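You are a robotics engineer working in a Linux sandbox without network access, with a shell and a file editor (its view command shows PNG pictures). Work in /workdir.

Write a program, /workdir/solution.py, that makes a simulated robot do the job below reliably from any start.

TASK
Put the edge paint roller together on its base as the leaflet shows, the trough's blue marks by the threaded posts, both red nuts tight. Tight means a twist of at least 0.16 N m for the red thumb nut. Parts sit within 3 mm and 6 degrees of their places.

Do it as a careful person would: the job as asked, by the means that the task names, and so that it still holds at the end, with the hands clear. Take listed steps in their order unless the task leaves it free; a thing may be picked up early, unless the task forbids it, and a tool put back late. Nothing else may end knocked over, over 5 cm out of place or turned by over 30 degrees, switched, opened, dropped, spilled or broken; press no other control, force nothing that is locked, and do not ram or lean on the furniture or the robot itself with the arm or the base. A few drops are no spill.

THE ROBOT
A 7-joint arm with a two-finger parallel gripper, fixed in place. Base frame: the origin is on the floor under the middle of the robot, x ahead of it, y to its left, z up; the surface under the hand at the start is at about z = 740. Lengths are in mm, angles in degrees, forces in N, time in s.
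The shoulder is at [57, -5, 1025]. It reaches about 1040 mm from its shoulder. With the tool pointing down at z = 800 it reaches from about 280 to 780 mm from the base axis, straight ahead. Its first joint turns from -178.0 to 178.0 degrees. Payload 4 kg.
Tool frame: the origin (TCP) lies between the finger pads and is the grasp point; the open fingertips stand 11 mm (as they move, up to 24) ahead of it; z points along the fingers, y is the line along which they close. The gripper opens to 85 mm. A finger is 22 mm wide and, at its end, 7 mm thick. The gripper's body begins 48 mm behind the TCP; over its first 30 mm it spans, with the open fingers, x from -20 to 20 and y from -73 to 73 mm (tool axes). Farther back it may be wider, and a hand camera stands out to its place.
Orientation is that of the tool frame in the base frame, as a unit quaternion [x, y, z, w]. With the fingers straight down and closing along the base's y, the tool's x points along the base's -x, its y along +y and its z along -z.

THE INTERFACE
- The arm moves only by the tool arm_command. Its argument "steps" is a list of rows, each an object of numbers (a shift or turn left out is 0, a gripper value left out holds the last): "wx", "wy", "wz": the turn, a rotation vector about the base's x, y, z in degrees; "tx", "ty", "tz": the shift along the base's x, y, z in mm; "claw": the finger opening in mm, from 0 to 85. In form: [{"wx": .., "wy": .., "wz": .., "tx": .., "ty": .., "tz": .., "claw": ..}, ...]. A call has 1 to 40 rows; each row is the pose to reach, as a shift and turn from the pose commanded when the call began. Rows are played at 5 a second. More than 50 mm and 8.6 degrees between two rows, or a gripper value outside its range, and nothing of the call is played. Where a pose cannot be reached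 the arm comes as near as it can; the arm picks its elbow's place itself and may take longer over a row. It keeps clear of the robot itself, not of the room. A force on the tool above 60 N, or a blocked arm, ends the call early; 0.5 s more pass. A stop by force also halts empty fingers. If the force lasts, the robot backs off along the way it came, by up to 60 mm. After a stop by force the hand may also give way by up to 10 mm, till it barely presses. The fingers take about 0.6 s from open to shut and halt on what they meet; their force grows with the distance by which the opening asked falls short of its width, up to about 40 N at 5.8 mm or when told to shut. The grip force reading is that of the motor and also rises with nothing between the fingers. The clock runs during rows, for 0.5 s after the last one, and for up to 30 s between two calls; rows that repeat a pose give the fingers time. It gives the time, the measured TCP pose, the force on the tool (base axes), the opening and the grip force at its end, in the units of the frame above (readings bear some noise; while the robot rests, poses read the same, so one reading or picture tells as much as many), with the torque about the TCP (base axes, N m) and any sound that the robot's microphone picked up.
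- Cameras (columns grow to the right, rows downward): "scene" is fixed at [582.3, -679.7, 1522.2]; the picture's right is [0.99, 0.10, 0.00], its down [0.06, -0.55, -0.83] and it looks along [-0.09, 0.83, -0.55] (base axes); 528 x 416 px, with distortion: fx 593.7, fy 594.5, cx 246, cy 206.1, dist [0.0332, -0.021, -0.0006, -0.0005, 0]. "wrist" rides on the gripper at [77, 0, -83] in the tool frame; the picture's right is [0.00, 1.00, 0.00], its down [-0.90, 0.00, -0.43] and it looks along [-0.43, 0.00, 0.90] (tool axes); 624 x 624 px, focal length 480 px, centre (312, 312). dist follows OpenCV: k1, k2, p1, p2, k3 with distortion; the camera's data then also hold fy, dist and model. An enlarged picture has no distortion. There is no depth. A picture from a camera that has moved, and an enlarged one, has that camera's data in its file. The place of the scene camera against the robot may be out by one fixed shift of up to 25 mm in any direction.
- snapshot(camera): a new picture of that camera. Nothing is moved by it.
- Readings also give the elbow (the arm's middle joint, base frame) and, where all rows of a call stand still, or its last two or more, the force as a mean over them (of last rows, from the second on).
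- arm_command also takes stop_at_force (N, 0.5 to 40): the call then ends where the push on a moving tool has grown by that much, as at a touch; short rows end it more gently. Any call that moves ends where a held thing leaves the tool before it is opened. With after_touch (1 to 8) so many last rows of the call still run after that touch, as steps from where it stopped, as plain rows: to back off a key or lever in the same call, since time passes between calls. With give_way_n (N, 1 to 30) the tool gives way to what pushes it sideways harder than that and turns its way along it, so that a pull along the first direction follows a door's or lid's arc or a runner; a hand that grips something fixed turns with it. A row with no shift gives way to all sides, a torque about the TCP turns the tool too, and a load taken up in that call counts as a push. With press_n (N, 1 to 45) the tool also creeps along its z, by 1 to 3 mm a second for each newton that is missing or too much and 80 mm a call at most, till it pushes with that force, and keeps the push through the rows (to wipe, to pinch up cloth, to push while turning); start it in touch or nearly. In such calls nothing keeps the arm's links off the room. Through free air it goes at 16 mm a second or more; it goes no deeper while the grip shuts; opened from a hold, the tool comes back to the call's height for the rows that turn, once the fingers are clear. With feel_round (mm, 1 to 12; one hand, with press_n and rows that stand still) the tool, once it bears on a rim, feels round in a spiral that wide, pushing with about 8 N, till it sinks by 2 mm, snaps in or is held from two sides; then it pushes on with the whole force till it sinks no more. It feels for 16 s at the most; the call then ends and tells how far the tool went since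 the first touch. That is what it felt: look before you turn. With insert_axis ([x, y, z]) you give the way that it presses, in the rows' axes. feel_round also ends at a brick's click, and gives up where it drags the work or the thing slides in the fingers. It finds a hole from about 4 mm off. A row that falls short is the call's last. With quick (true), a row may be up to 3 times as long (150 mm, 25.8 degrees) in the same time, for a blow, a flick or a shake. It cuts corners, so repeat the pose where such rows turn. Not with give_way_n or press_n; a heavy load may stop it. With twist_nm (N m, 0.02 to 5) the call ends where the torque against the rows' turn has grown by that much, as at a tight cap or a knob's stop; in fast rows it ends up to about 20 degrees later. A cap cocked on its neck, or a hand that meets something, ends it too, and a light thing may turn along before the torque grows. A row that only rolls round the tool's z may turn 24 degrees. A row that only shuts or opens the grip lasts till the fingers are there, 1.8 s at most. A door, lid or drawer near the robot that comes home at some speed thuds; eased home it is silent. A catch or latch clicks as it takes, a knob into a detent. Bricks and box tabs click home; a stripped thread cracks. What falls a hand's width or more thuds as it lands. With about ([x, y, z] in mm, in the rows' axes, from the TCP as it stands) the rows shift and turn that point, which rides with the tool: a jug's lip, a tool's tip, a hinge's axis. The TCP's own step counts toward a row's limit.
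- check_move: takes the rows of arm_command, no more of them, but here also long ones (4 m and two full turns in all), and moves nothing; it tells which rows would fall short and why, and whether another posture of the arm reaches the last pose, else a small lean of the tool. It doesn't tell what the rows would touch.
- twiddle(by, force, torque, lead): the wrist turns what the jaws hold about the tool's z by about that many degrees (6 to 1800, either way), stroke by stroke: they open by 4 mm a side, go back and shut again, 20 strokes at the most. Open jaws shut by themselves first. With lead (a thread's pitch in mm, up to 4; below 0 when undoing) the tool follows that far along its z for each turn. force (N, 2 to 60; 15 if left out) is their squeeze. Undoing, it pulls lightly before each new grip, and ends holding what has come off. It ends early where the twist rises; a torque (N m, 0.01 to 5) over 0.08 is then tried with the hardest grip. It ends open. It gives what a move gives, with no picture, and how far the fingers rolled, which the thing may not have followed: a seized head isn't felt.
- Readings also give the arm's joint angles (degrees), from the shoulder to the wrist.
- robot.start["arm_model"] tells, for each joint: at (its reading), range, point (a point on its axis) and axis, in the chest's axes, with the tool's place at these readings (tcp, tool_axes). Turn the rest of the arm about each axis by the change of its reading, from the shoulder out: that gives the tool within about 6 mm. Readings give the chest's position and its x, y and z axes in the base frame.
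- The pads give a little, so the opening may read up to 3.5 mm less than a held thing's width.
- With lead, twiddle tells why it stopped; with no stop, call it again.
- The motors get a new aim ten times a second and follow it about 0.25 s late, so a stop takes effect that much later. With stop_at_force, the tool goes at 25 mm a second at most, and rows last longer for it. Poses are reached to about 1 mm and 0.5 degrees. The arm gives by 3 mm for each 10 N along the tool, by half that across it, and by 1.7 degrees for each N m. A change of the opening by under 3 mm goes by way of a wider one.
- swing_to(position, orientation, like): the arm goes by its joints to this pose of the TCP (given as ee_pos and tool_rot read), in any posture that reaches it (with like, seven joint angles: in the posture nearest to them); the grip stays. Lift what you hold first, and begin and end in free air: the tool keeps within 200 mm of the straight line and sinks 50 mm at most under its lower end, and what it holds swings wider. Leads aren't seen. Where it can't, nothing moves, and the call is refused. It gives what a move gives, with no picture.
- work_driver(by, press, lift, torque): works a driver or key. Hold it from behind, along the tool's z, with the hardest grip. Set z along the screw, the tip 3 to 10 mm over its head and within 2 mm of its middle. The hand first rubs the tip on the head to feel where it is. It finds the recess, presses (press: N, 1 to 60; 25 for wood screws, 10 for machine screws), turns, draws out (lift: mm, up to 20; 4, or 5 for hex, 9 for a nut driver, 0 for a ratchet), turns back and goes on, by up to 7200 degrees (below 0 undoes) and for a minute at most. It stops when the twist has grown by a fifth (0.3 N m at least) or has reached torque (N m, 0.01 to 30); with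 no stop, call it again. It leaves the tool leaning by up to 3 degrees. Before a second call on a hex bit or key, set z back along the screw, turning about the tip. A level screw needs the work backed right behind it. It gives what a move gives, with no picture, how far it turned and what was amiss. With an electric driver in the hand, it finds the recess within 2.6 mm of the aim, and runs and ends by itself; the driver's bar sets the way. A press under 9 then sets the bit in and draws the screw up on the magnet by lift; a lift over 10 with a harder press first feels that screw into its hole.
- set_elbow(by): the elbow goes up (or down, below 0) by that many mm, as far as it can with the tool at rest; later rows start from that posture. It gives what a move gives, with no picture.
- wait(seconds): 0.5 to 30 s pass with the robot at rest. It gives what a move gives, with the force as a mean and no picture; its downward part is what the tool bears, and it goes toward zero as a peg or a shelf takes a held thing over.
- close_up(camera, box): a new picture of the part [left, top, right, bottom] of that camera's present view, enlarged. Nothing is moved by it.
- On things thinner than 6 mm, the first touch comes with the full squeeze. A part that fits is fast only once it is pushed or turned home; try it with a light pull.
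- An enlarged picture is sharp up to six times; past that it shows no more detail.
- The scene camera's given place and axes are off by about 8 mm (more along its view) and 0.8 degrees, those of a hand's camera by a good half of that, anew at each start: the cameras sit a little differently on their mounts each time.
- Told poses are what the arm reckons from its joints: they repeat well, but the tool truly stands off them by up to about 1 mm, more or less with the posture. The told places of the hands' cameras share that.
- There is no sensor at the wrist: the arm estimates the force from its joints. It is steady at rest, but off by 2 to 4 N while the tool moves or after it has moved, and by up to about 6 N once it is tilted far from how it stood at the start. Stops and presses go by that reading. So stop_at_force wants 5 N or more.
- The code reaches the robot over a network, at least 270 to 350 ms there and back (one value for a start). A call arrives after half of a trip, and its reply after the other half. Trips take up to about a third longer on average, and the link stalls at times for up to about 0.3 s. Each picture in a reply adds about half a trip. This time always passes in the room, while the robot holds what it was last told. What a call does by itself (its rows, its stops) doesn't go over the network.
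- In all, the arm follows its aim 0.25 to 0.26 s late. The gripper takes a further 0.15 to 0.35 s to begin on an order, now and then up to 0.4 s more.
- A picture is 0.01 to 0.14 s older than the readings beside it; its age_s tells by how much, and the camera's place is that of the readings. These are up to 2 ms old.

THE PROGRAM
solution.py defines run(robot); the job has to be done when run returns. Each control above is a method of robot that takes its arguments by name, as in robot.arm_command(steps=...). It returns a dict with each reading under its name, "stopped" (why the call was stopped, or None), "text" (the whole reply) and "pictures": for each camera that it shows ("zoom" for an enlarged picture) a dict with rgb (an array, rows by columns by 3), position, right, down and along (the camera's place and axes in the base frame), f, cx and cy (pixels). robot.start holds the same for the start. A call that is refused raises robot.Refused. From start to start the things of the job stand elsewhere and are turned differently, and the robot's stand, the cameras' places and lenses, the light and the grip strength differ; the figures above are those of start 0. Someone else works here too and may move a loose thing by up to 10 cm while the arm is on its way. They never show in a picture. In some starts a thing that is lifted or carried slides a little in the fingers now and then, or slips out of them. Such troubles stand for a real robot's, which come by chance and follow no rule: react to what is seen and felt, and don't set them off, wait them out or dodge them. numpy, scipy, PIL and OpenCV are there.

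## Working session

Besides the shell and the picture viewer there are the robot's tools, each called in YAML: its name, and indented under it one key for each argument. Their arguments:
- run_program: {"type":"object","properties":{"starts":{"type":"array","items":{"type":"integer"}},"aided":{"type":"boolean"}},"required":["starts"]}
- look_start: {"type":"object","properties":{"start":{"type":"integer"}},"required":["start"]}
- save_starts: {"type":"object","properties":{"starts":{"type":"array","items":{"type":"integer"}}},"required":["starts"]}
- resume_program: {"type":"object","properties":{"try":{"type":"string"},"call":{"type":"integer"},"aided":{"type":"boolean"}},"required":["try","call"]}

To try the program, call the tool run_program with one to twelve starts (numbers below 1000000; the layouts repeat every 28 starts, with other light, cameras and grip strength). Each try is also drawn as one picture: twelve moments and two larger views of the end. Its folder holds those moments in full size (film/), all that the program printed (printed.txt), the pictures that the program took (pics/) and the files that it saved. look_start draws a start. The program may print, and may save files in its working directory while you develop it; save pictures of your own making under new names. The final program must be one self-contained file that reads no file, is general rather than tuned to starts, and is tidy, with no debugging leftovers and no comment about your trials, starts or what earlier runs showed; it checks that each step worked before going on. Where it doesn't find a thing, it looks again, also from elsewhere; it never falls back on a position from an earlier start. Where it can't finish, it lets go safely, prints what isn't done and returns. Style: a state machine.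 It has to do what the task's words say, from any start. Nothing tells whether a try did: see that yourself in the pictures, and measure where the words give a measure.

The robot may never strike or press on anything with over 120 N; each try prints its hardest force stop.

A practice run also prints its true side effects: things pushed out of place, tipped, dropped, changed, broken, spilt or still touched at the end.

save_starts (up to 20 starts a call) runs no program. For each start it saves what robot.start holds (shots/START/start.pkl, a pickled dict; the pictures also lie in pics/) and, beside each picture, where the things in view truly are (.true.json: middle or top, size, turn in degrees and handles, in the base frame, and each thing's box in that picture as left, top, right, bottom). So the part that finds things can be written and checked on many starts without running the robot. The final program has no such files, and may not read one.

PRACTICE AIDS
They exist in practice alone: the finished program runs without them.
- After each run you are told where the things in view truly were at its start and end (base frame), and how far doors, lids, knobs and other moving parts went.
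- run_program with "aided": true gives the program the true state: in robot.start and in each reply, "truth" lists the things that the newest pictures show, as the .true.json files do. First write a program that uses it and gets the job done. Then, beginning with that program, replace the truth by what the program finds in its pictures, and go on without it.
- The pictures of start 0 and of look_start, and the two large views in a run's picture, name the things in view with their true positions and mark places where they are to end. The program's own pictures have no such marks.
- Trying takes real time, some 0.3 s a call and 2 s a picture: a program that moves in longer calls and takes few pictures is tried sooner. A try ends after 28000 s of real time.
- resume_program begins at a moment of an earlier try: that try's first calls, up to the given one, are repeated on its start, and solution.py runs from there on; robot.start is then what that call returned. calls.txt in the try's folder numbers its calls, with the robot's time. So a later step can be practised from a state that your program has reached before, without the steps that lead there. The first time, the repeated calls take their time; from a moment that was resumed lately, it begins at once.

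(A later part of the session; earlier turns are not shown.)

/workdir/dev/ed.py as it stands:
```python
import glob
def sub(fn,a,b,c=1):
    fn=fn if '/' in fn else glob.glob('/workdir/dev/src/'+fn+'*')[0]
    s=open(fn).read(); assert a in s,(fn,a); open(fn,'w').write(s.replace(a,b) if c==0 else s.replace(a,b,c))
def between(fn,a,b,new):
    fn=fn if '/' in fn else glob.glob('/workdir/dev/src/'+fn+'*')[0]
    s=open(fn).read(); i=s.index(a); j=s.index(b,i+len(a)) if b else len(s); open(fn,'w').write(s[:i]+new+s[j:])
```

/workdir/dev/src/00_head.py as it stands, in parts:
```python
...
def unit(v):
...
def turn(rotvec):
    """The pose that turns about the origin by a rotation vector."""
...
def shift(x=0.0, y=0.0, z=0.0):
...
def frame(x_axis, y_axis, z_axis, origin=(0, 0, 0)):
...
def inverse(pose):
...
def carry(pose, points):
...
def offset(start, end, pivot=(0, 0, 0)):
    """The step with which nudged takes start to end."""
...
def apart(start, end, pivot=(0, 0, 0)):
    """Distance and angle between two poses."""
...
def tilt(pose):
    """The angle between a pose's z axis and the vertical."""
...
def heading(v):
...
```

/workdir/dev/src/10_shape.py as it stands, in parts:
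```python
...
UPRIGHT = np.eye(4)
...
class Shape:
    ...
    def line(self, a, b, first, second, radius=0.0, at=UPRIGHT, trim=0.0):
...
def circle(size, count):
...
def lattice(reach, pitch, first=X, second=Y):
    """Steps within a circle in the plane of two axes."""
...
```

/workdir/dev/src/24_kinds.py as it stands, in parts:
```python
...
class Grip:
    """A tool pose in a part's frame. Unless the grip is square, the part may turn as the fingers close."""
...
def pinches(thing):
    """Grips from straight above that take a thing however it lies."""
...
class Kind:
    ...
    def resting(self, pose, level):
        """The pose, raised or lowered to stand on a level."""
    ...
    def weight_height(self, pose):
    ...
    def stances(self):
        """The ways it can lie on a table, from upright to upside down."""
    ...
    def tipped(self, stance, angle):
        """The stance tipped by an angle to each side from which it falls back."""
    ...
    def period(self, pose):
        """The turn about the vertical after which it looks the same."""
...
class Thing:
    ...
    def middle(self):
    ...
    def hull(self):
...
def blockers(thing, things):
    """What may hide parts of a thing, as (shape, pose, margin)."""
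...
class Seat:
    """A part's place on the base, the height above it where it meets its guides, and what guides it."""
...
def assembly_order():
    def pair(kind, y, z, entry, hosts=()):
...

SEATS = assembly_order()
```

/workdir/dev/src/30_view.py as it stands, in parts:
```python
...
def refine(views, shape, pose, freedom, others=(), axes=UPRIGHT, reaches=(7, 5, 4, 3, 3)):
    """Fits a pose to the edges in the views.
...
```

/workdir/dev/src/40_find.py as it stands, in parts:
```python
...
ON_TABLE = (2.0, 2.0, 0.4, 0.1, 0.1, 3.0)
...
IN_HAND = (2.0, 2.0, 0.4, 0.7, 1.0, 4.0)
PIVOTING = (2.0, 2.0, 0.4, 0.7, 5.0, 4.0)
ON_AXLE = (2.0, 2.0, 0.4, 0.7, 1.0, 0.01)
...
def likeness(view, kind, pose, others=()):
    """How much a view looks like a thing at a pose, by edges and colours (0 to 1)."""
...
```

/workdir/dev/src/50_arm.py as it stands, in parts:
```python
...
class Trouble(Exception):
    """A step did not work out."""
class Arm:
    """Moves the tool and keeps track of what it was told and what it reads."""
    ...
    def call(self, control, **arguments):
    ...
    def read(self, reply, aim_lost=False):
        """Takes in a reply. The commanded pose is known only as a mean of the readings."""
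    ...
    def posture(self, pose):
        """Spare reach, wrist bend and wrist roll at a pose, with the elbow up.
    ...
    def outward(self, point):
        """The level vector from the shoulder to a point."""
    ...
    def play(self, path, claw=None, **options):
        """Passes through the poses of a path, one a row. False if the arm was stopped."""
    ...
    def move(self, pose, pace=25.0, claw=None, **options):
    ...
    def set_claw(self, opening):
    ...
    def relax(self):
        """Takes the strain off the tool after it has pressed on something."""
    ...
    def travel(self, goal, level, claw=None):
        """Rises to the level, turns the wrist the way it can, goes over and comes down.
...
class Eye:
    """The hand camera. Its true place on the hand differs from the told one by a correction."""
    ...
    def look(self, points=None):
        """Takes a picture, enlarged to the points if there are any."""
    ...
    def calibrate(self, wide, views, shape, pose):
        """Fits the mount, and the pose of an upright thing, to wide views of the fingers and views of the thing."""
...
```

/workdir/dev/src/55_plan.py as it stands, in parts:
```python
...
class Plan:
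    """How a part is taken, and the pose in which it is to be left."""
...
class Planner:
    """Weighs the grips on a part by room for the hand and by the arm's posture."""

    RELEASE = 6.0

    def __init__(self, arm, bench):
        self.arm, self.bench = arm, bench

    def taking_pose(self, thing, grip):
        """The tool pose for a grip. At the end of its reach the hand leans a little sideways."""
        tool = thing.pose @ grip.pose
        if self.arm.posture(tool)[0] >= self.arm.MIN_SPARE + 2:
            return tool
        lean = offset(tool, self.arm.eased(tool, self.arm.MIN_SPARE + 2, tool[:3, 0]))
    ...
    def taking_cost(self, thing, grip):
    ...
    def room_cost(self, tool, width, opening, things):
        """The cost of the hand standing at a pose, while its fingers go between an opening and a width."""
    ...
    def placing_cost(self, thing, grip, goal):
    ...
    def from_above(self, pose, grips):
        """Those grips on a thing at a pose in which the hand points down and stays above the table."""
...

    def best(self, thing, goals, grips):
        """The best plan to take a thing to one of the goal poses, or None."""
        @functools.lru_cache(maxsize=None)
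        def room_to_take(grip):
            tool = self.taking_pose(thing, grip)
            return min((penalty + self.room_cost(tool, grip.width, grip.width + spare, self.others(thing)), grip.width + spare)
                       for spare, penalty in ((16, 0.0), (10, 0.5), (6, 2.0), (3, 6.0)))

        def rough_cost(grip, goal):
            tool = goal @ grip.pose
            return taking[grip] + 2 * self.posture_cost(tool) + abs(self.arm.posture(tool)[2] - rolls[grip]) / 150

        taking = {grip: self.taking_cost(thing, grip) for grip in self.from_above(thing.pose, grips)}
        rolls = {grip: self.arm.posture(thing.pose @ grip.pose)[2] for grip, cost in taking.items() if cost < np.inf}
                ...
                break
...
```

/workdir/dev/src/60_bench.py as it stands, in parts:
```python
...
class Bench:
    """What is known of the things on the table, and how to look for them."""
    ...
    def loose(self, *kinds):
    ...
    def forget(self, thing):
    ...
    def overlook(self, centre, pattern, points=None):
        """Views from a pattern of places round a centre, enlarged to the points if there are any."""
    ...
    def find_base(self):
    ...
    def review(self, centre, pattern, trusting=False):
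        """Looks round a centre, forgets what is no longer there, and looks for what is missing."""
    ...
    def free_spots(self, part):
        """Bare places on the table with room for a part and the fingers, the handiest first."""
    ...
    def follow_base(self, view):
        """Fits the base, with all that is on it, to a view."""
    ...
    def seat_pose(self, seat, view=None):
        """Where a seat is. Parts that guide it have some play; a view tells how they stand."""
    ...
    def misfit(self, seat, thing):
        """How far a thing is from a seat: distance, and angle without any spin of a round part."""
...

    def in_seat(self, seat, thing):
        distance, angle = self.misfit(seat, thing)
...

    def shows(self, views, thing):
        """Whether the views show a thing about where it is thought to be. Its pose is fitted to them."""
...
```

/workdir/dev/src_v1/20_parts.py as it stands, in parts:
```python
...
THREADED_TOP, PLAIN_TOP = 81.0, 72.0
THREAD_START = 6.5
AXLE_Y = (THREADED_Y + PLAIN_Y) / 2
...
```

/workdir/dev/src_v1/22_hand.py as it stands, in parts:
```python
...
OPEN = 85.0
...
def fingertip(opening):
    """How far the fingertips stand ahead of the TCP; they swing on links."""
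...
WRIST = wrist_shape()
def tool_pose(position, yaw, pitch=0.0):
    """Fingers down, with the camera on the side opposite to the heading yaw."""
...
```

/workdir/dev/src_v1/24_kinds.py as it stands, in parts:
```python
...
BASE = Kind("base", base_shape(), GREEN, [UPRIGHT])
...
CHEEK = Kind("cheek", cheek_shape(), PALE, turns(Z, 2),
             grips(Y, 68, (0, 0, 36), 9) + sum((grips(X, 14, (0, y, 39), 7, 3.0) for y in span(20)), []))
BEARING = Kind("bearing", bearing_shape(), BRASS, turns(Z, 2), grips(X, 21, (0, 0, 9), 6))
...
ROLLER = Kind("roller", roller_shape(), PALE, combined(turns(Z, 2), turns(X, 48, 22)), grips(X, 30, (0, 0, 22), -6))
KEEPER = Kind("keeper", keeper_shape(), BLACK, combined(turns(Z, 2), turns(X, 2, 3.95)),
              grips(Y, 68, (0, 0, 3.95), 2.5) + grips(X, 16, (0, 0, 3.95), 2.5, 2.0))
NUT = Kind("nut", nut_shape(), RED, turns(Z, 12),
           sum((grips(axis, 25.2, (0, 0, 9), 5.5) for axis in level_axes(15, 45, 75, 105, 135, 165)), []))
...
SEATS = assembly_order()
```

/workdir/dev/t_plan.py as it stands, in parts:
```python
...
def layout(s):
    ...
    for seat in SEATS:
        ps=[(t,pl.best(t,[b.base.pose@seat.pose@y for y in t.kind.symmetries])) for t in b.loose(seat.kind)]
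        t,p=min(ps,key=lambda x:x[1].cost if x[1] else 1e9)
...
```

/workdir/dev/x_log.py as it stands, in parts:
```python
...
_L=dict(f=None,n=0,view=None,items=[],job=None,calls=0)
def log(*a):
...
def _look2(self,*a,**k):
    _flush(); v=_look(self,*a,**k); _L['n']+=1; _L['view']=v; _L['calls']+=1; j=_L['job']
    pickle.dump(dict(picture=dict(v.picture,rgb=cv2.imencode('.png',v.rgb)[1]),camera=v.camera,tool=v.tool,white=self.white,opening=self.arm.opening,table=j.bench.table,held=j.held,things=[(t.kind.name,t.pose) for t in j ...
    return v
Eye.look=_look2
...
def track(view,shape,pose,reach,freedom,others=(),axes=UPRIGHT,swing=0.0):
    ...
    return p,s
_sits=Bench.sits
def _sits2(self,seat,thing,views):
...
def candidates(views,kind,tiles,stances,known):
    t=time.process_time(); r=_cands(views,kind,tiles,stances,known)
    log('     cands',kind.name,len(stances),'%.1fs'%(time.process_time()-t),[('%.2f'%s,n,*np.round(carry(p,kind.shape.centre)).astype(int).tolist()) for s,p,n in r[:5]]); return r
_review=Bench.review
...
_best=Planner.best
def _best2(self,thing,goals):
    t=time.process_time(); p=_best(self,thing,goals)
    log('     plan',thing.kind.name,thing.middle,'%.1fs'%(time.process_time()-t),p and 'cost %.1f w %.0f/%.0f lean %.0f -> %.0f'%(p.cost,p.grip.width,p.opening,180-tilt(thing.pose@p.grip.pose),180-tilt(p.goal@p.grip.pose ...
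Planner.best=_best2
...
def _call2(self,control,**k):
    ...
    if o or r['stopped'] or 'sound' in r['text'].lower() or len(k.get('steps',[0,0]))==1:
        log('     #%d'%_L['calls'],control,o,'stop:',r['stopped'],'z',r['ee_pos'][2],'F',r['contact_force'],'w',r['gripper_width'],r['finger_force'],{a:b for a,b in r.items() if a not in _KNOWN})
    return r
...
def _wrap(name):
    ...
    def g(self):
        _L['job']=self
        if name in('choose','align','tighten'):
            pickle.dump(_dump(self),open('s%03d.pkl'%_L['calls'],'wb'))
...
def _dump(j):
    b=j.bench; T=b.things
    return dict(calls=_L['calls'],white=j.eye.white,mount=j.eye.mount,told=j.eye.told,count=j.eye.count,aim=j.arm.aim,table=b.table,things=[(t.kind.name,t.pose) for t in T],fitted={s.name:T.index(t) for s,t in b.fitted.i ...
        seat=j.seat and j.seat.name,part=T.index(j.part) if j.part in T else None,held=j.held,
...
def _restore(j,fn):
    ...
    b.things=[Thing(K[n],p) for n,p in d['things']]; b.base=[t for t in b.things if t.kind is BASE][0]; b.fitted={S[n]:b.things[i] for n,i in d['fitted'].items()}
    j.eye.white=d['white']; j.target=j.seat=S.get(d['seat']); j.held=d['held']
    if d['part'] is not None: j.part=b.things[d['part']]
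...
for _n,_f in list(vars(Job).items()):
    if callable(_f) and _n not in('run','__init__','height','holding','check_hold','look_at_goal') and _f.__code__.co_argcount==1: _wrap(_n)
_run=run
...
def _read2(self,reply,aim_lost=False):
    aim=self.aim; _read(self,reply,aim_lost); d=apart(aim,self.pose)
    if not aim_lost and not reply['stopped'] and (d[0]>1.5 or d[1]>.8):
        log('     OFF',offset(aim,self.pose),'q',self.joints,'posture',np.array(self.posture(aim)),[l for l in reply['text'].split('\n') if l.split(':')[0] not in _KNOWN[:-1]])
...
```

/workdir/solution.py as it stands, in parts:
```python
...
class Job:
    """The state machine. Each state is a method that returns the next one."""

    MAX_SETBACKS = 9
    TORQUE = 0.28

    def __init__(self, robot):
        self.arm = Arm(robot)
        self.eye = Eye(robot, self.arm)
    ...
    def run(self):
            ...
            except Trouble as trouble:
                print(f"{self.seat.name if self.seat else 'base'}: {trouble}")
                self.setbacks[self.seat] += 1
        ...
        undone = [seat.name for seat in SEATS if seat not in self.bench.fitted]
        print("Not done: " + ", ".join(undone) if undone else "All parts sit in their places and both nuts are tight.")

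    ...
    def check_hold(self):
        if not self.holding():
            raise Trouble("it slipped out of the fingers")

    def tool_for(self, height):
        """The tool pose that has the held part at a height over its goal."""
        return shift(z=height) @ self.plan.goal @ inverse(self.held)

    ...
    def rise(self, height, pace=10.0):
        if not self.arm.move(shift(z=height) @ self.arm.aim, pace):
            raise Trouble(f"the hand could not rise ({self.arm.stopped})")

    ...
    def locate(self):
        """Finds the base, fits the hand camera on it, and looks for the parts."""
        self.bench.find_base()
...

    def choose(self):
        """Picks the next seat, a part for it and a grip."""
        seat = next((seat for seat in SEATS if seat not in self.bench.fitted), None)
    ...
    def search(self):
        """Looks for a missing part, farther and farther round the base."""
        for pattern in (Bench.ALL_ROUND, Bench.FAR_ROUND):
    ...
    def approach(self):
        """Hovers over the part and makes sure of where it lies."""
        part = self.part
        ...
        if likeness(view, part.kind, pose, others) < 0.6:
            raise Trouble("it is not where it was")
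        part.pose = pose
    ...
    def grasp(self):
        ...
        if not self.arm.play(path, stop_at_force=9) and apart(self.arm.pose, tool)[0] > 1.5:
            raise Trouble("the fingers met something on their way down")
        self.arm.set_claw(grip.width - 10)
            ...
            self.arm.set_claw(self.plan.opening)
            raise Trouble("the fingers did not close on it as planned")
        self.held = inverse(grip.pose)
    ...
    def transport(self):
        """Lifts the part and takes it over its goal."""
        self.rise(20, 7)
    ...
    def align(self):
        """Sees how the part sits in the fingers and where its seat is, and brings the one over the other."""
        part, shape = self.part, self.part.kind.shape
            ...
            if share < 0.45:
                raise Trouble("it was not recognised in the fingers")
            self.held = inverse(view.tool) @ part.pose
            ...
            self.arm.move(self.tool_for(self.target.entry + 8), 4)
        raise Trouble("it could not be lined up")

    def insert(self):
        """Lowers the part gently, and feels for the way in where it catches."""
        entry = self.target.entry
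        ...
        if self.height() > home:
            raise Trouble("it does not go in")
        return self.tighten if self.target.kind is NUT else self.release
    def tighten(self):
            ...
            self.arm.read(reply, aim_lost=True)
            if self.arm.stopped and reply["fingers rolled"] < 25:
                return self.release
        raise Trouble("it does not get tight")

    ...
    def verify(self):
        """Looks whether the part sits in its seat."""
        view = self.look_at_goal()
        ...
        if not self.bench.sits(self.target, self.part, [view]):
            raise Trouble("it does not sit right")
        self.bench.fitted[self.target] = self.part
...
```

```bash
cd /workdir; python3 - <<'EOF'
import sys; sys.path.insert(0,'dev')
from ed import *
between('24','    def tipped(','    def period','''    def tipped(self, stance, angle):
        """The stance tipped by an angle to each side from which it surely falls back."""
        def rights_itself(axis):
            return np.diff([self.weight_height(turn(a * axis) @ stance) for a in range(0, angle + 13, 3)]).min() > 0

        return [turn(angle * axis) @ stance for axis in filter(rights_itself, circle(1, 4))] if angle else [stance]

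''')
EOF
cat > dev/src/70_job.py <<'EOF'
# ------------------------------------------------------------------ the job

class Job:
    """The state machine. Each state is a method that returns the next one.

    locate -> choose -> approach -> grasp -> transport -> align -> insert -> release
    (-> tighten) -> verify -> choose ... -> inspect -> withdraw. A step that fails
    leads to recover; search, rearrange and put_down deal with parts that are lost,
    have fallen over or sit badly in the fingers.
    """

    MAX_SETBACKS = 14
    TORQUES = (0.28,) * 6 + (0.22,) * 3

    def __init__(self, robot):
        self.arm = Arm(robot)
        self.eye = Eye(robot, self.arm)
        self.bench = Bench(robot, self.arm, self.eye)
        self.planner = Planner(self.arm, self.bench)
        self.seat = None    # the next seat to fill
        self.target = None  # where the part goes: to that seat, or ASIDE
        self.part = None
        self.plan = None
        self.held = None    # the part's pose in the tool frame
        self.retries = 0    # setbacks since the part was gripped
        self.setbacks = collections.Counter()

    def run(self):
        state = self.locate
        while state:
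            try:
                state = state()
            except Trouble as trouble:
                print(f"{self.seat.name if self.seat else 'base'}: {trouble}")
                state = None if state == self.withdraw else self.unless_worn_out(self.recover)
        undone = [seat.name for seat in SEATS if seat not in self.bench.fitted]
        print("Not done: " + ", ".join(undone) if undone else "All parts sit in their places and both nuts are tight.")

    # Helpers

    def unless_worn_out(self, state, setbacks=1):
        self.setbacks[self.seat] += setbacks
        return state if self.setbacks[self.seat] < self.MAX_SETBACKS else self.withdraw

    def holding(self):
        return self.held is not None and self.arm.opening > 1.2

    def check_hold(self):
        if not self.holding():
            raise Trouble("it slipped out of the fingers")

    def tool_for(self, height):
        """The tool pose that has the held part at a height over its goal."""
        return shift(z=height) @ self.plan.goal @ inverse(self.held)

    def height(self):
        return offset(self.plan.goal, self.arm.pose @ self.held, self.part.kind.shape.centre)[2]

    def seat_goals(self, view=None):
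        pose = self.bench.seat_pose(self.seat, view)
        return [pose @ same for same in self.seat.kind.symmetries]

    def table_goals(self, kind, spot, stances):
        """Poses on a spot of the table. A part on its side is not left with its top turned away from the robot."""
        away = unit(self.arm.outward(spot))
        poses = [turn(yaw * Z) @ stance for stance in stances for yaw in np.arange(0, kind.period(stance), 30)]
        return [kind.resting(shift(*spot) @ pose, self.bench.table) @ same
                for pose in poses if pose[:3, 2] @ away < 0.3 for same in kind.symmetries]

    def rise(self, height, pace=10.0, **options):
        if not self.arm.move(shift(z=height) @ self.arm.aim, pace, **options):
            raise Trouble(f"the hand could not rise ({self.arm.stopped})")

    def reach_down(self, tool):
        """Brings the open fingers down to a pose, with their pads sliding along themselves."""
        above = shift(*25 * unit(Z - tool[2, 1] * tool[:3, 1])) @ tool
        self.arm.play(Arm.line(self.arm.aim, above, 5) + Arm.line(above, tool, 4), stop_at_force=9)
        if self.arm.stopped and apart(self.arm.pose, tool)[0] > 1.5:
            raise Trouble("the fingers met something on their way down")

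    def look_at_goal(self, *more):
        shape = self.part.kind.shape
        around = carry(self.plan.goal, shape.centre) + circle(50, 8)
        hosts = [self.bench.fitted[host].hull for host in self.target.hosts]
        return self.eye.look(np.vstack([carry(self.plan.goal, shape.hull), around, *hosts, *more]))

    def above_seat(self, part):
        return part.middle - carry(self.bench.seat_pose(self.seat), part.kind.shape.centre)

    def on_post(self, part):
        step = self.above_seat(part)
        return part.kind is NUT and np.linalg.norm(step[:2]) < 4 and abs(step[2]) < THREAD_START + 3

    # States

    def locate(self):
        """Finds the base, fits the hand camera on it, and looks for the parts."""
        self.bench.find_base()
        self.bench.calibrate()
        self.bench.review(self.bench.base.middle, Bench.ALL_ROUND, trusting=True)
        return self.choose

    def choose(self):
        """Picks the next seat, a part for it and a grip."""
        seat = next((seat for seat in SEATS if seat not in self.bench.fitted), None)
        if seat is None:
            return self.inspect
        self.seat = self.target = seat
        parts = self.bench.loose(seat.kind)
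        if not parts:
            return self.search
        for part in parts:
            if self.on_post(part):
                self.part = part
                return self.tighten
            if self.bench.in_seat(seat, part):
                self.bench.fitted[seat] = part
                return self.choose
        plans = [(part, self.planner.best(part, self.seat_goals(), part.kind.grips)) for part in parts]
        self.part, self.plan = min(plans, key=lambda pair: (
            not self.bench.on_base(pair[0]), pair[1].cost if pair[1] else np.inf))
        return self.approach if self.plan and self.plan.cost < Planner.AWKWARD else self.rearrange

    def search(self):
        """Looks for a missing part, farther and farther round the base."""
        aside = 30 * circle(1, 5)[self.setbacks[self.seat] % 5]
        for pattern in (Bench.ALL_ROUND, Bench.FAR_ROUND):
            self.bench.review(self.bench.base.middle + aside, pattern)
            if self.bench.loose(self.seat.kind):
                return self.choose
        return self.unless_worn_out(self.search, 6)

    def rearrange(self):
        """No good grip leads to the seat: puts the part down nearer to upright, or clears a neighbour away."""
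        neighbours = [t for t in self.bench.loose(*PARTS) if t is not self.part
                      and np.linalg.norm(t.middle - self.part.middle) < t.kind.shape.radius + self.part.kind.shape.radius + 25]
        for part in [self.part] + neighbours:
            kind, grips = part.kind, self.planner.open_grips(part)
            for stance, angle, spot in itertools.product(kind.stances, (0, 15, 30, 45), self.bench.free_spots(part)):
                plan = self.planner.best(part, self.table_goals(kind, spot, kind.tipped(stance, angle)), grips)
                if plan:
                    self.part, self.plan, self.target = part, plan, ASIDE
                    return self.unless_worn_out(self.approach)
        self.unless_worn_out(None, 4)
        raise Trouble("it cannot be gripped where it lies")

    def approach(self):
        """Hovers over the part and makes sure of where it lies."""
        part = self.part
        tool = self.planner.taking_pose(part, self.plan.grip)
        self.arm.travel(shift(z=20) @ tool @ shift(z=-28), self.bench.table + 135, self.plan.opening)
        view = self.eye.look(part.middle + 1.3 * (part.hull - part.middle))
        others = blockers(part, self.bench.things)
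        pose, _ = track(view, part.kind.shape, part.pose, 5, ON_TABLE, others, swing=6)
        if likeness(view, part.kind, pose, others) < 0.55:
            raise Trouble("it is not where it was")
        part.pose = pose
        return self.grasp

    def grasp(self):
        grip = self.plan.grip
        self.reach_down(self.planner.taking_pose(self.part, grip))
        self.arm.set_claw(0)
        if not (max(2.0, grip.width - 3.8 if grip.square else 0) < self.arm.opening < grip.width + 2):
            self.arm.set_claw(self.plan.opening)
            raise Trouble("the fingers did not close on it as planned")
        self.held, self.retries = inverse(grip.pose), 0
        return self.transport

    def transport(self):
        """Lifts the part and takes it over its goal."""
        self.rise(20, 5, stop_at_force=12)
        self.check_hold()
        hang = self.arm.pose[2, 3] - carry(self.arm.pose @ self.held, self.part.kind.shape.hull)[:, 2].min()
        self.arm.travel(self.tool_for(self.target.entry + 14), self.bench.table + THREADED_TOP + 17 + max(hang, 25))
        return self.align

    def align(self):
        """Sees how the part sits in the fingers and where its seat is, and brings the one over the other."""
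        part, shape = self.part, self.part.kind.shape
        freedom, swing = (ON_AXLE, 0) if part.kind is ROLLER else (IN_HAND if self.plan.grip.square else PIVOTING, 20)
        for _ in range(5):
            self.check_hold()
            view = self.look_at_goal(carry(self.arm.pose @ self.held, shape.hull))
            part.pose, share = track(view, shape, view.tool @ self.held, 12, freedom, (), view.tool @ frame(X, Z, -Y), swing)
            if share > 0.5:
                self.held = inverse(view.tool) @ part.pose
            if self.target is ASIDE:
                return self.lower
            if share <= 0.5:
                raise Trouble("it was not recognised in the fingers")
            self.bench.follow_base(view)
            self.plan.goal = min(self.seat_goals(view), key=lambda goal: apart(goal, part.pose)[1])
            if self.arm.posture(self.tool_for(0))[0] < -1:
                return self.put_down
            step = offset(part.pose, self.plan.goal, shape.centre)
            if np.linalg.norm(step[:2]) < 2.5 and np.linalg.norm(step[3:]) < 3:
                return self.insert
            self.arm.move(self.tool_for(self.target.entry + 8), 4)
        raise Trouble("it could not be lined up")

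    def insert(self):
        """Lowers the part gently, and feels for the way in where it catches."""
        entry = self.seat.entry
        home = THREAD_START + 1.3 if self.seat.kind is NUT else 1.7
        stations = [self.arm.aim] + [self.tool_for(h) for h in (entry + 3, entry - 4, min(3, entry - 4), -0.5)]
        self.arm.play([pose for start, end, pace in zip(stations, stations[1:], (2.5, 1.5, 4, 1.5))
                       for pose in Arm.line(start, end, pace)], stop_at_force=7)
        caught = np.inf
        while self.holding() and home < self.height() < caught - 6:
            caught = self.height()
            self.arm.move(self.tool_for(-0.5), 1.5, stop_at_force=7)
            if self.holding() and self.height() > home:
                self.arm.play([self.arm.aim] * 2, press_n=10, feel_round=2.5, insert_axis=[0, 0, -1])
                self.arm.relax()
        self.check_hold()
        if self.height() > home:
            raise Trouble("it does not go in")
        return self.release

    def put_down(self):
        """Picks a spot on the table for a part that cannot be fitted as it is held."""
        part, grip = self.part, Grip(inverse(self.held), self.arm.opening)
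        for stance, angle, spot in itertools.product(part.kind.stances, (0, 15, 30), self.bench.free_spots(part)):
            goals = self.table_goals(part.kind, spot, part.kind.tipped(stance, angle))
            costs = [self.planner.placing_cost(part, grip, shift(z=5) @ goal) for goal in goals]
            if np.isfinite(costs).any():
                self.plan.goal, self.target = goals[np.argmin(costs)], ASIDE
                return self.unless_worn_out(self.transport)
        raise Trouble("there is no room to put it down")

    def lower(self):
        """Sets the part on the table, as near to its goal as the hand has room for."""
        tool, planned = self.tool_for(0), self.plan.goal @ self.plan.grip.pose
        if carry(tool, WRIST.hull)[:, 2].min() < self.bench.table + 2:
            tool = self.part.kind.resting(planned @ self.held, self.bench.table) @ inverse(self.held)
        above, down = shift(z=5) @ tool, shift(z=-0.3) @ tool
        self.arm.play(Arm.line(self.arm.aim, above, 3) + Arm.line(above, down, 1), stop_at_force=5)
        self.plan.goal = self.arm.pose @ self.held
        return self.release

    def release(self):
        self.arm.set_claw(self.arm.opening + Planner.RELEASE)
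        height, self.held, self.part.pose = self.height(), None, self.plan.goal
        if self.target.kind is NUT:
            self.part.pose = shift(z=height) @ self.plan.goal
            return self.tighten
        self.rise(48)
        if self.target is ASIDE:
            self.bench.forget(self.part)
            return self.recover
        return self.verify

    def tighten(self):
        """Centres the hand on a nut and screws it down till the torque is reached with no more turning."""
        nut, post = self.part, self.bench.seat_pose(self.seat)
        self.plan = Plan(NUT.grips[0], NUT.grips[0].width + 10, post, 0.0)
        tool = tool_pose((*post[:2, 3], nut.pose[2, 3] + 4.5 + fingertip(self.plan.grip.width)),
                         heading(self.arm.aim[:3, 1]) - 90)
        if apart(self.arm.aim, tool)[0] > 20:
            self.arm.travel(shift(z=30) @ tool, self.bench.table + 135, self.plan.opening)
            self.reach_down(tool)
        else:
            self.arm.set_claw(self.plan.opening)
            self.arm.play(Arm.line(self.arm.aim, shift(z=2) @ tool, 3) + [tool])
        for torque in self.TORQUES:
            reply = self.arm.call("twiddle", by=1800, lead=THREAD_PITCH, torque=torque, force=15)
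            self.arm.read(reply, aim_lost=True)
            if "torque asked" in (self.arm.stopped or "") and reply["fingers rolled"] < 25:
                nut.pose = post
                self.rise(48)
                return self.verify
        raise Trouble("it does not get tight")

    def verify(self):
        """Looks whether the part sits in its seat."""
        view = self.look_at_goal()
        self.bench.follow_base(view)
        if not (self.bench.shows([view], self.part) and self.bench.in_seat(self.seat, self.part)):
            self.bench.forget(self.part)
            raise Trouble("it does not sit right")
        self.bench.fitted[self.seat] = self.part
        return self.choose

    def inspect(self):
        """Looks the assembly over from two sides. What is out of its seat counts as not done."""
        bench = self.bench
        views = bench.overlook(bench.base.middle, Bench.NEARBY[::2], bench.base.hull)
        bench.follow_base(views[0])
        for seat, thing in list(bench.fitted.items()):
            if not bench.covered(seat) and not (bench.shows(views, thing) and bench.in_seat(seat, thing)):
                self.seat, self.part = seat, thing
                bench.forget(thing)
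                raise Trouble("it is no longer in its seat")
        return self.withdraw if len(bench.fitted) == len(SEATS) else self.choose

    def recover(self):
        """Gets the hand clear and finds out how things stand."""
        if self.holding():
            self.retries += 1
            if self.retries < 4:
                self.arm.move(shift(z=np.clip(self.target.entry - self.height(), 5, 70)) @ self.arm.aim, 5, stop_at_force=12)
                return self.transport if self.retries == 1 else self.put_down
            self.let_go()
        if self.held is not None:
            self.part.pose, self.held = self.arm.pose @ self.held, None
            self.bench.forget(self.part)
        self.arm.move(shift(z=max(5.0, self.bench.table + 135 - self.arm.aim[2, 3])) @ self.arm.aim, 10)
        if self.seat is None:
            return self.locate
        self.arm.set_claw(OPEN)
        self.bench.review((self.part or self.bench.base).middle, Bench.NEARBY)
        return self.inspect if self.bench.fitted else self.choose

    def let_go(self):
        """Lowers the held part till it rests on something, and opens the fingers."""
        self.arm.move(shift(z=self.bench.table - self.arm.aim[2, 3]) @ self.arm.aim, 3, stop_at_force=5)
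        self.arm.set_claw(self.arm.opening + Planner.RELEASE)

    def withdraw(self):
        """Ends with the hand empty and clear of the work."""
        if self.holding():
            with contextlib.suppress(Trouble):
                self.put_down()
                self.transport()
            self.let_go()
        self.rise(max(1.0, self.bench.table + 220 - self.arm.aim[2, 3]))
        return None


def run(robot):
    Job(robot).run()
EOF
python3 - <<'EOF'
import sys; sys.path.insert(0,'dev')
from ed import *
sub('20','THREAD_START = 6.5','THREAD_START, THREAD_PITCH = 6.5, 1.0')
sub('24','SEATS = assembly_order()','SEATS = assembly_order()\nASIDE = Seat("table", None, UPRIGHT, 0)')
sub('55','    RELEASE = 6.0\n','    RELEASE = 6.0\n    AWKWARD = 30.0\n')
sub('55','''    def best(self''','''    def open_grips(self, thing):
        """All grips, however poor, for which the fingers have room where a thing lies."""
        return [grip for grip in self.from_above(thing.pose, thing.kind.all_grips + pinches(thing))
                if self.taking_cost(thing, grip) < np.inf
                and self.room_cost(self.taking_pose(thing, grip), grip.width, grip.width + 3, self.others(thing)) < np.inf]

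    def best(self''')
sub('60','''    def in_seat(''','''    def on_base(self, thing):
        return np.all(np.abs(carry(inverse(self.base.pose), thing.middle)[:2]) < BASE.shape.hull.max(axis=0)[:2] + 10)

    def covered(self, seat):
        """Whether a seat is hidden by parts that would not fit if it were amiss."""
        above = {CHEEK: (ROLLER,), BEARING: (KEEPER,)}.get(seat.kind, ())
        return any(other.kind in above for other in self.fitted)

    def in_seat(''')
f='/workdir/dev/x_log.py'
between(f,'_sits=Bench.sits','_cands=','''_shows=Bench.shows
def _shows2(self,views,thing):
    r=_shows(self,views,thing); o=blockers(thing,self.things); sh=thing.kind.shape
    seat=min((s for s in SEATS if s.kind is thing.kind),key=lambda s:self.misfit(s,thing)[0])
    if views[-1] is _L['view']: _L['items'].append((sh,thing.pose,o))
    log('     SITS',seat.name,r and self.in_seat(seat,thing),'sup %.2f'%refine(views,sh,thing.pose,(.01,)*6,o,reaches=(3,))[1],np.array(self.misfit(seat,thing)))
    return r
Bench.shows=_shows2
_mo=Bench.make_out
def _mo2(self,kind,views,middle,known):
    p=_mo(self,kind,views,middle,known)
    log('     MADE OUT v%d'%_L['n'],kind.name,middle,'->',None if p is None else (carry(p,kind.shape.centre),p[2,:3]))
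    if p is not None: _L['items'].append((kind.shape,p,blockers(Thing(kind,p),known)))
    return p
Bench.make_out=_mo2
''')
sub(f,'def _best2(self,thing,goals):','def _best2(self,thing,goals,grips):'); sub(f,'p=_best(self,thing,goals)','p=_best(self,thing,goals,grips)')
sub(f,"    log('     plan',thing.kind.name,thing.middle,","    if goals: log('     plan',thing.kind.name,thing.middle,len(goals),len(grips),goals[0][2,:3],")
sub(f,"'look_at_goal')","'look_at_goal','let_go')")
sub(f,"*np.round(carry(p,kind.shape.centre)).astype(int).tolist()) for s,p,n in r[:5]","*np.round(carry(p,kind.shape.centre)).astype(int).tolist(),int(tilt(p))) for s,p,n in r[:4]")
sub(f,"'stop:',r['stopped'],","'stop:',r['stopped'] and r['stopped'][11:45],")
sub(f,"if a not in _KNOWN})","if a not in _KNOWN and 'stopped in' not in a})")
sub(f,"    if not aim_lost and not reply['stopped'] and","""    j=_L['job']
    if j and j.held is not None and _L.get('state')=='insert': log('        h=%.1f err'%j.height(),(offset(j.tool_for(j.height())@j.held,self.pose@j.held)[:3]@self.pose[:3,:3])[:2])
    if not aim_lost and not reply['stopped'] and""")
sub(f,"        _L['job']=self\n","        _L['job']=self; _L['state']=name\n")
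sub(f,"white=j.eye.white,mount","white=j.eye.white,ground=b.ground,bare=b.bare,mount"); sub(f,"j.eye.white=d['white'];","j.eye.white=d['white']; b.ground,b.bare=d['ground'],d['bare'];")
EOF
cat > dev/x_drop.py <<'EOF'


# dev: fault injection - opens the fingers once per part somewhere on its way; skips the slow tightening
_D=dict(done=set(),rng=None)
_transport=Job.transport
def _transport2(self):
    if _D['rng'] is None: _D['rng']=np.random.default_rng(int(self.bench.base.pose[0,3]*1000))
    if self.seat in _D['done'] or self.target is ASIDE: return _transport(self)
    _D['done'].add(self.seat); play=self.arm.play
    def cut(path,claw=None,**k):
        if k: return play(path,claw,**k)
        del self.arm.play
        n=_D['rng'].integers(0,len(path)); play(path[:n+1]); p=self.arm.pose@self.held
        log('  DROP',self.part.kind.name,n,len(path),carry(p,self.part.kind.shape.centre),'base frame',carry(inverse(self.bench.base.pose)@p,self.part.kind.shape.centre))
        self.arm.set_claw(self.arm.opening+4); self.arm.set_claw(0); self.arm.stopped='DROPPED'; return False
    self.arm.play=cut
    return _transport(self)
Job.transport=_transport2
EOF
sed -i 's/for y in t.kind.symmetries\])/for y in t.kind.symmetries],t.kind.grips)/' dev/t_plan.py
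cat > dev/t_re.py <<'EOF'
from t_plan import *
rng=np.random.default_rng(1)
for kind in PARTS:
  for si,stance in enumerate(kind.stances[1:],1):
   for rep in range(2):
    j=layout(int(rng.integers(28))); b=j.bench; b.ground=b.base.pose[:3,3]+lattice(440,6)
    n=(b.ground[:,0]+b.ground[:,1])*.707; nb=(b.base.middle[0]+b.base.middle[1])*.707; b.bare=(abs(n-nb)<190)&(abs((b.ground[:,0]-b.ground[:,1])-(b.base.middle[0]-b.base.middle[1]))<350)
    for seat in SEATS:
        if seat.kind is kind: break
        t=b.loose(seat.kind)[0]; t.pose=b.base.pose@seat.pose; b.fitted[seat]=t
    t=b.loose(kind)[0]
    for o in b.loose(kind)[1:]: b.forget(o)
    t.pose=kind.resting(shift(*b.free_spots(t)[-1])@turn(rng.uniform(0,360)*Z)@stance,740); o=[]; t0=time.time()
    for it in range(5):
        st=j.choose()
        try:
            if st==j.rearrange: st()
        except Trouble: o.append('FAIL'); break
        p=j.plan; o.append('%s w%.0f c%.0f L%.0f/%.0f'%('park %s'%p.goal[2,:3].round(1) if j.target is ASIDE else 'SEAT',p.grip.width,p.cost,180-tilt(t.pose@p.grip.pose),180-tilt(p.goal@p.grip.pose)))
        if j.target is not ASIDE: break
        # settle
        g=p.goal
        for k in range(200):
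            c=min([g]+[turn(a)@g for a in circle(1,8)],key=kind.weight_height)
            if c is g: break
            g=c
        t.pose=kind.resting(shift(*(carry(p.goal,kind.shape.centre)-carry(g,kind.shape.centre)))@g,740)
    print(kind.name,stance[2,:3].round(1),' | '.join(o),'%.0fs'%(time.time()-t0),flush=True)
EOF
cd dev; python3 t_plan.py & timeout 560 python3 t_re.py; wait
```

```text
trough [ 1. -0. -0.] park [ 0.5 -0.   0.9] w30 c30 L0/60 | SEAT w52 c5 L0/0 2s
trough [ 1. -0. -0.] park [ 0.5 -0.   0.9] w30 c30 L0/60 | SEAT w52 c5 L0/0 2s
trough [-1.  0.  0.] park [-0.5  0.   0.9] w30 c27 L0/60 | SEAT w52 c8 L0/0 2s
trough [-1.  0.  0.] park [-0.5  0.   0.9] w30 c27 L0/60 | SEAT w52 c4 L0/0 2s
trough [-0.  1. -0.] park [0.  0.3 1. ] w52 c29 L15/60 | SEAT w52 c5 L0/0 2s
trough [-0.  1. -0.] park [0. 0. 1.] w52 c27 L30/60 | SEAT w52 c6 L0/0 3s
trough [-0. -1. -0.] park [-0.  -0.3  1. ] w52 c32 L15/60 | SEAT w52 c6 L0/0 5s
trough [-0. -1. -0.] park [0. 0. 1.] w52 c18 L60/30 | SEAT w52 c5 L0/0 2s
trough [ 0.  0. -1.] park [ 0.7 -0.7  0. ] w52 c38 L45/60 | park [ 0.5 -0.   0.9] w30 c33 L0/60 | SEAT w52 c9 L0/0 6s
trough [ 0.  0. -1.] park [ 0.  0. -1.] w52 c2 L0/0 | park [ 0. -1.  0.] w52 c37 L30/60 | park [0. 0. 1.] w52 c20 L60/30 | SEAT w52 c6 L0/0 9s
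lid [-0.   0.8 -0.7] park [0.  0.5 0.9] w52 c41 L41/60 | SEAT w14 c4 L0/0 3s
lid [-0.   0.8 -0.7] park [0.  0.5 0.9] w52 c35 L41/60 | SEAT w14 c4 L0/0 3s
lid [-0.6 -0.  -0.8] park [-0.7  0.   0.7] w40 c34 L37/60 | SEAT w14 c2 L0/0 4s
lid [-0.6 -0.  -0.8] park [ 0.   0.8 -0.7] w48 c38 L0/59 | park [0.  0.5 0.9] w52 c36 L41/60 | SEAT w14 c4 L0/0 8s
0 tr:52+16 c8 OV105/0
1 be:21+16 L8/8 c10 OV79/0
2 tr:52+16 c7 OV50/0
7 tr:52+16 c8 OV78/0
12 tr:52+16 c8 OV71/0
15 be:21+10 L6/0 c18
20 tr:52+16 c7 OV89/0|ch:68+16 L8/8 c9
21 be:21+16 L15/15 c17 OV109/0
22 tr:52+16 c6 OV46/0
25 tr:52+16 c8 OV114/0
27 ch:68+16 L15/15 c10
lid [ 0. -0. -1.] park [ 0.   0.8 -0.7] w52 c24 L30/19 | park [ 0.   0.8 -0.7] w14 c4 L4/4 | park [ 0.   0.8 -0.7] w14 c4 L4/4 | park [ 0.   0.8 -0.7] w14 c4 L4/4 | park [ 0.   0.8 -0.7] w14 c4 L4/4 27s
lid [ 0. -0. -1.] park [ 0.  -0.8 -0.7] w52 c21 L30/19 | park [ 0.  -0.8 -0.7] w14 c3 L4/4 | park [ 0.  -0.8 -0.7] w14 c3 L4/4 | park [ 0.  -0.8 -0.7] w14 c3 L4/4 | park [ 0.  -0.8 -0.7] w14 c3 L4/4 25s
nut [ 0.7  0.7 -0. ] SEAT w25 c27 L38/52 0s
nut [ 0.7  0.7 -0. ] SEAT w25 c22 L53/37 0s
nut [-0.  0. -1.] park [ 0.7 -0.7  0. ] w25 c31 L60/30 | SEAT w25 c23 L53/37 15s
nut [-0.  0. -1.] park [-0.7 -0.7  0. ] w25 c29 L60/30 | park [ 0.  -0.5  0.9] w25 c27 L41/32 | SEAT w25 c2 L0/0 21s
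bearing [0. 1. 0.] park [0. 0. 1.] w21 c26 L60/30 | SEAT w21 c3 L0/0 2s
bearing [0. 1. 0.] park [0. 0. 1.] w21 c28 L60/30 | SEAT w21 c5 L0/0 2s
bearing [ 1. -0. -0.] park [0. 0. 1.] w24 c33 L60/30 | SEAT w21 c6 L0/0 2s
bearing [ 1. -0. -0.] park [0. 0. 1.] w24 c45 L30/60 | SEAT w21 c4 L0/0 2s
bearing [ 0. -0. -1.] park [0. 1. 0.] w21 c28 L61/30 | park [0. 0. 1.] w21 c28 L60/30 | SEAT w21 c3 L0/0 7s
bearing [ 0. -0. -1.] park [0. 1. 0.] w21 c31 L61/30 | park [0.  0.5 0.9] w21 c21 L0/60 | SEAT w21 c4 L0/0 9s
wiper [-0.  1. -0.] park [ 0.  0. -1.] w45 c36 L30/60 | park [ 0.  0. -1.] w5 c9 L0/0 | park [ 0.  0. -1.] w5 c8 L0/0 | park [ 0.  0. -1.] w5 c8 L0/0 | park [ 0.  0. -1.] w5 c8 L0/0 19s
wiper [-0.  1. -0.] park [ 0.  0. -1.] w45 c40 L45/45 | park [ 0.  0. -1.] w5 c8 L0/0 | park [ 0.  0. -1.] w5 c8 L0/0 | park [ 0.  0. -1.] w5 c8 L0/0 | park [ 0.  0. -1.] w5 c8 L0/0 18s
keeper [ 1. -0. -0.] park [ 0.3 -0.   1. ] w68 c25 L30/45 | SEAT w68 c6 L15/0 5s
keeper [ 1. -0. -0.] park [0.3 0.  1. ] w68 c33 L45/30 | SEAT w68 c6 L15/0 4s
cheek [ 0.  1. -0.] park [0. 0. 1.] w14 c20 L60/30 | SEAT w68 c4 L0/0 4s
cheek [ 0.  1. -0.] park [0. 0. 1.] w14 c36 L45/45 | SEAT w68 c4 L0/0 3s
cheek [ 1. -0. -0.] park [0. 0. 1.] w68 c37 L45/45 | SEAT w68 c2 L0/0 2s
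cheek [ 1. -0. -0.] park [ 0.  -0.7  0.7] w46 c40 L45/60 | SEAT w68 c4 L1/0 3s
cheek [ 0.  0. -1.] park [0. 1. 0.] w14 c28 L60/30 | park [0. 0. 1.] w14 c22 L60/30 | SEAT w68 c4 L0/0 8s
cheek [ 0.  0. -1.] park [ 0. -1.  0.] w14 c28 L60/30 | park [0. 0. 1.] w14 c31 L45/45 | SEAT w68 c4 L0/0 9s
```

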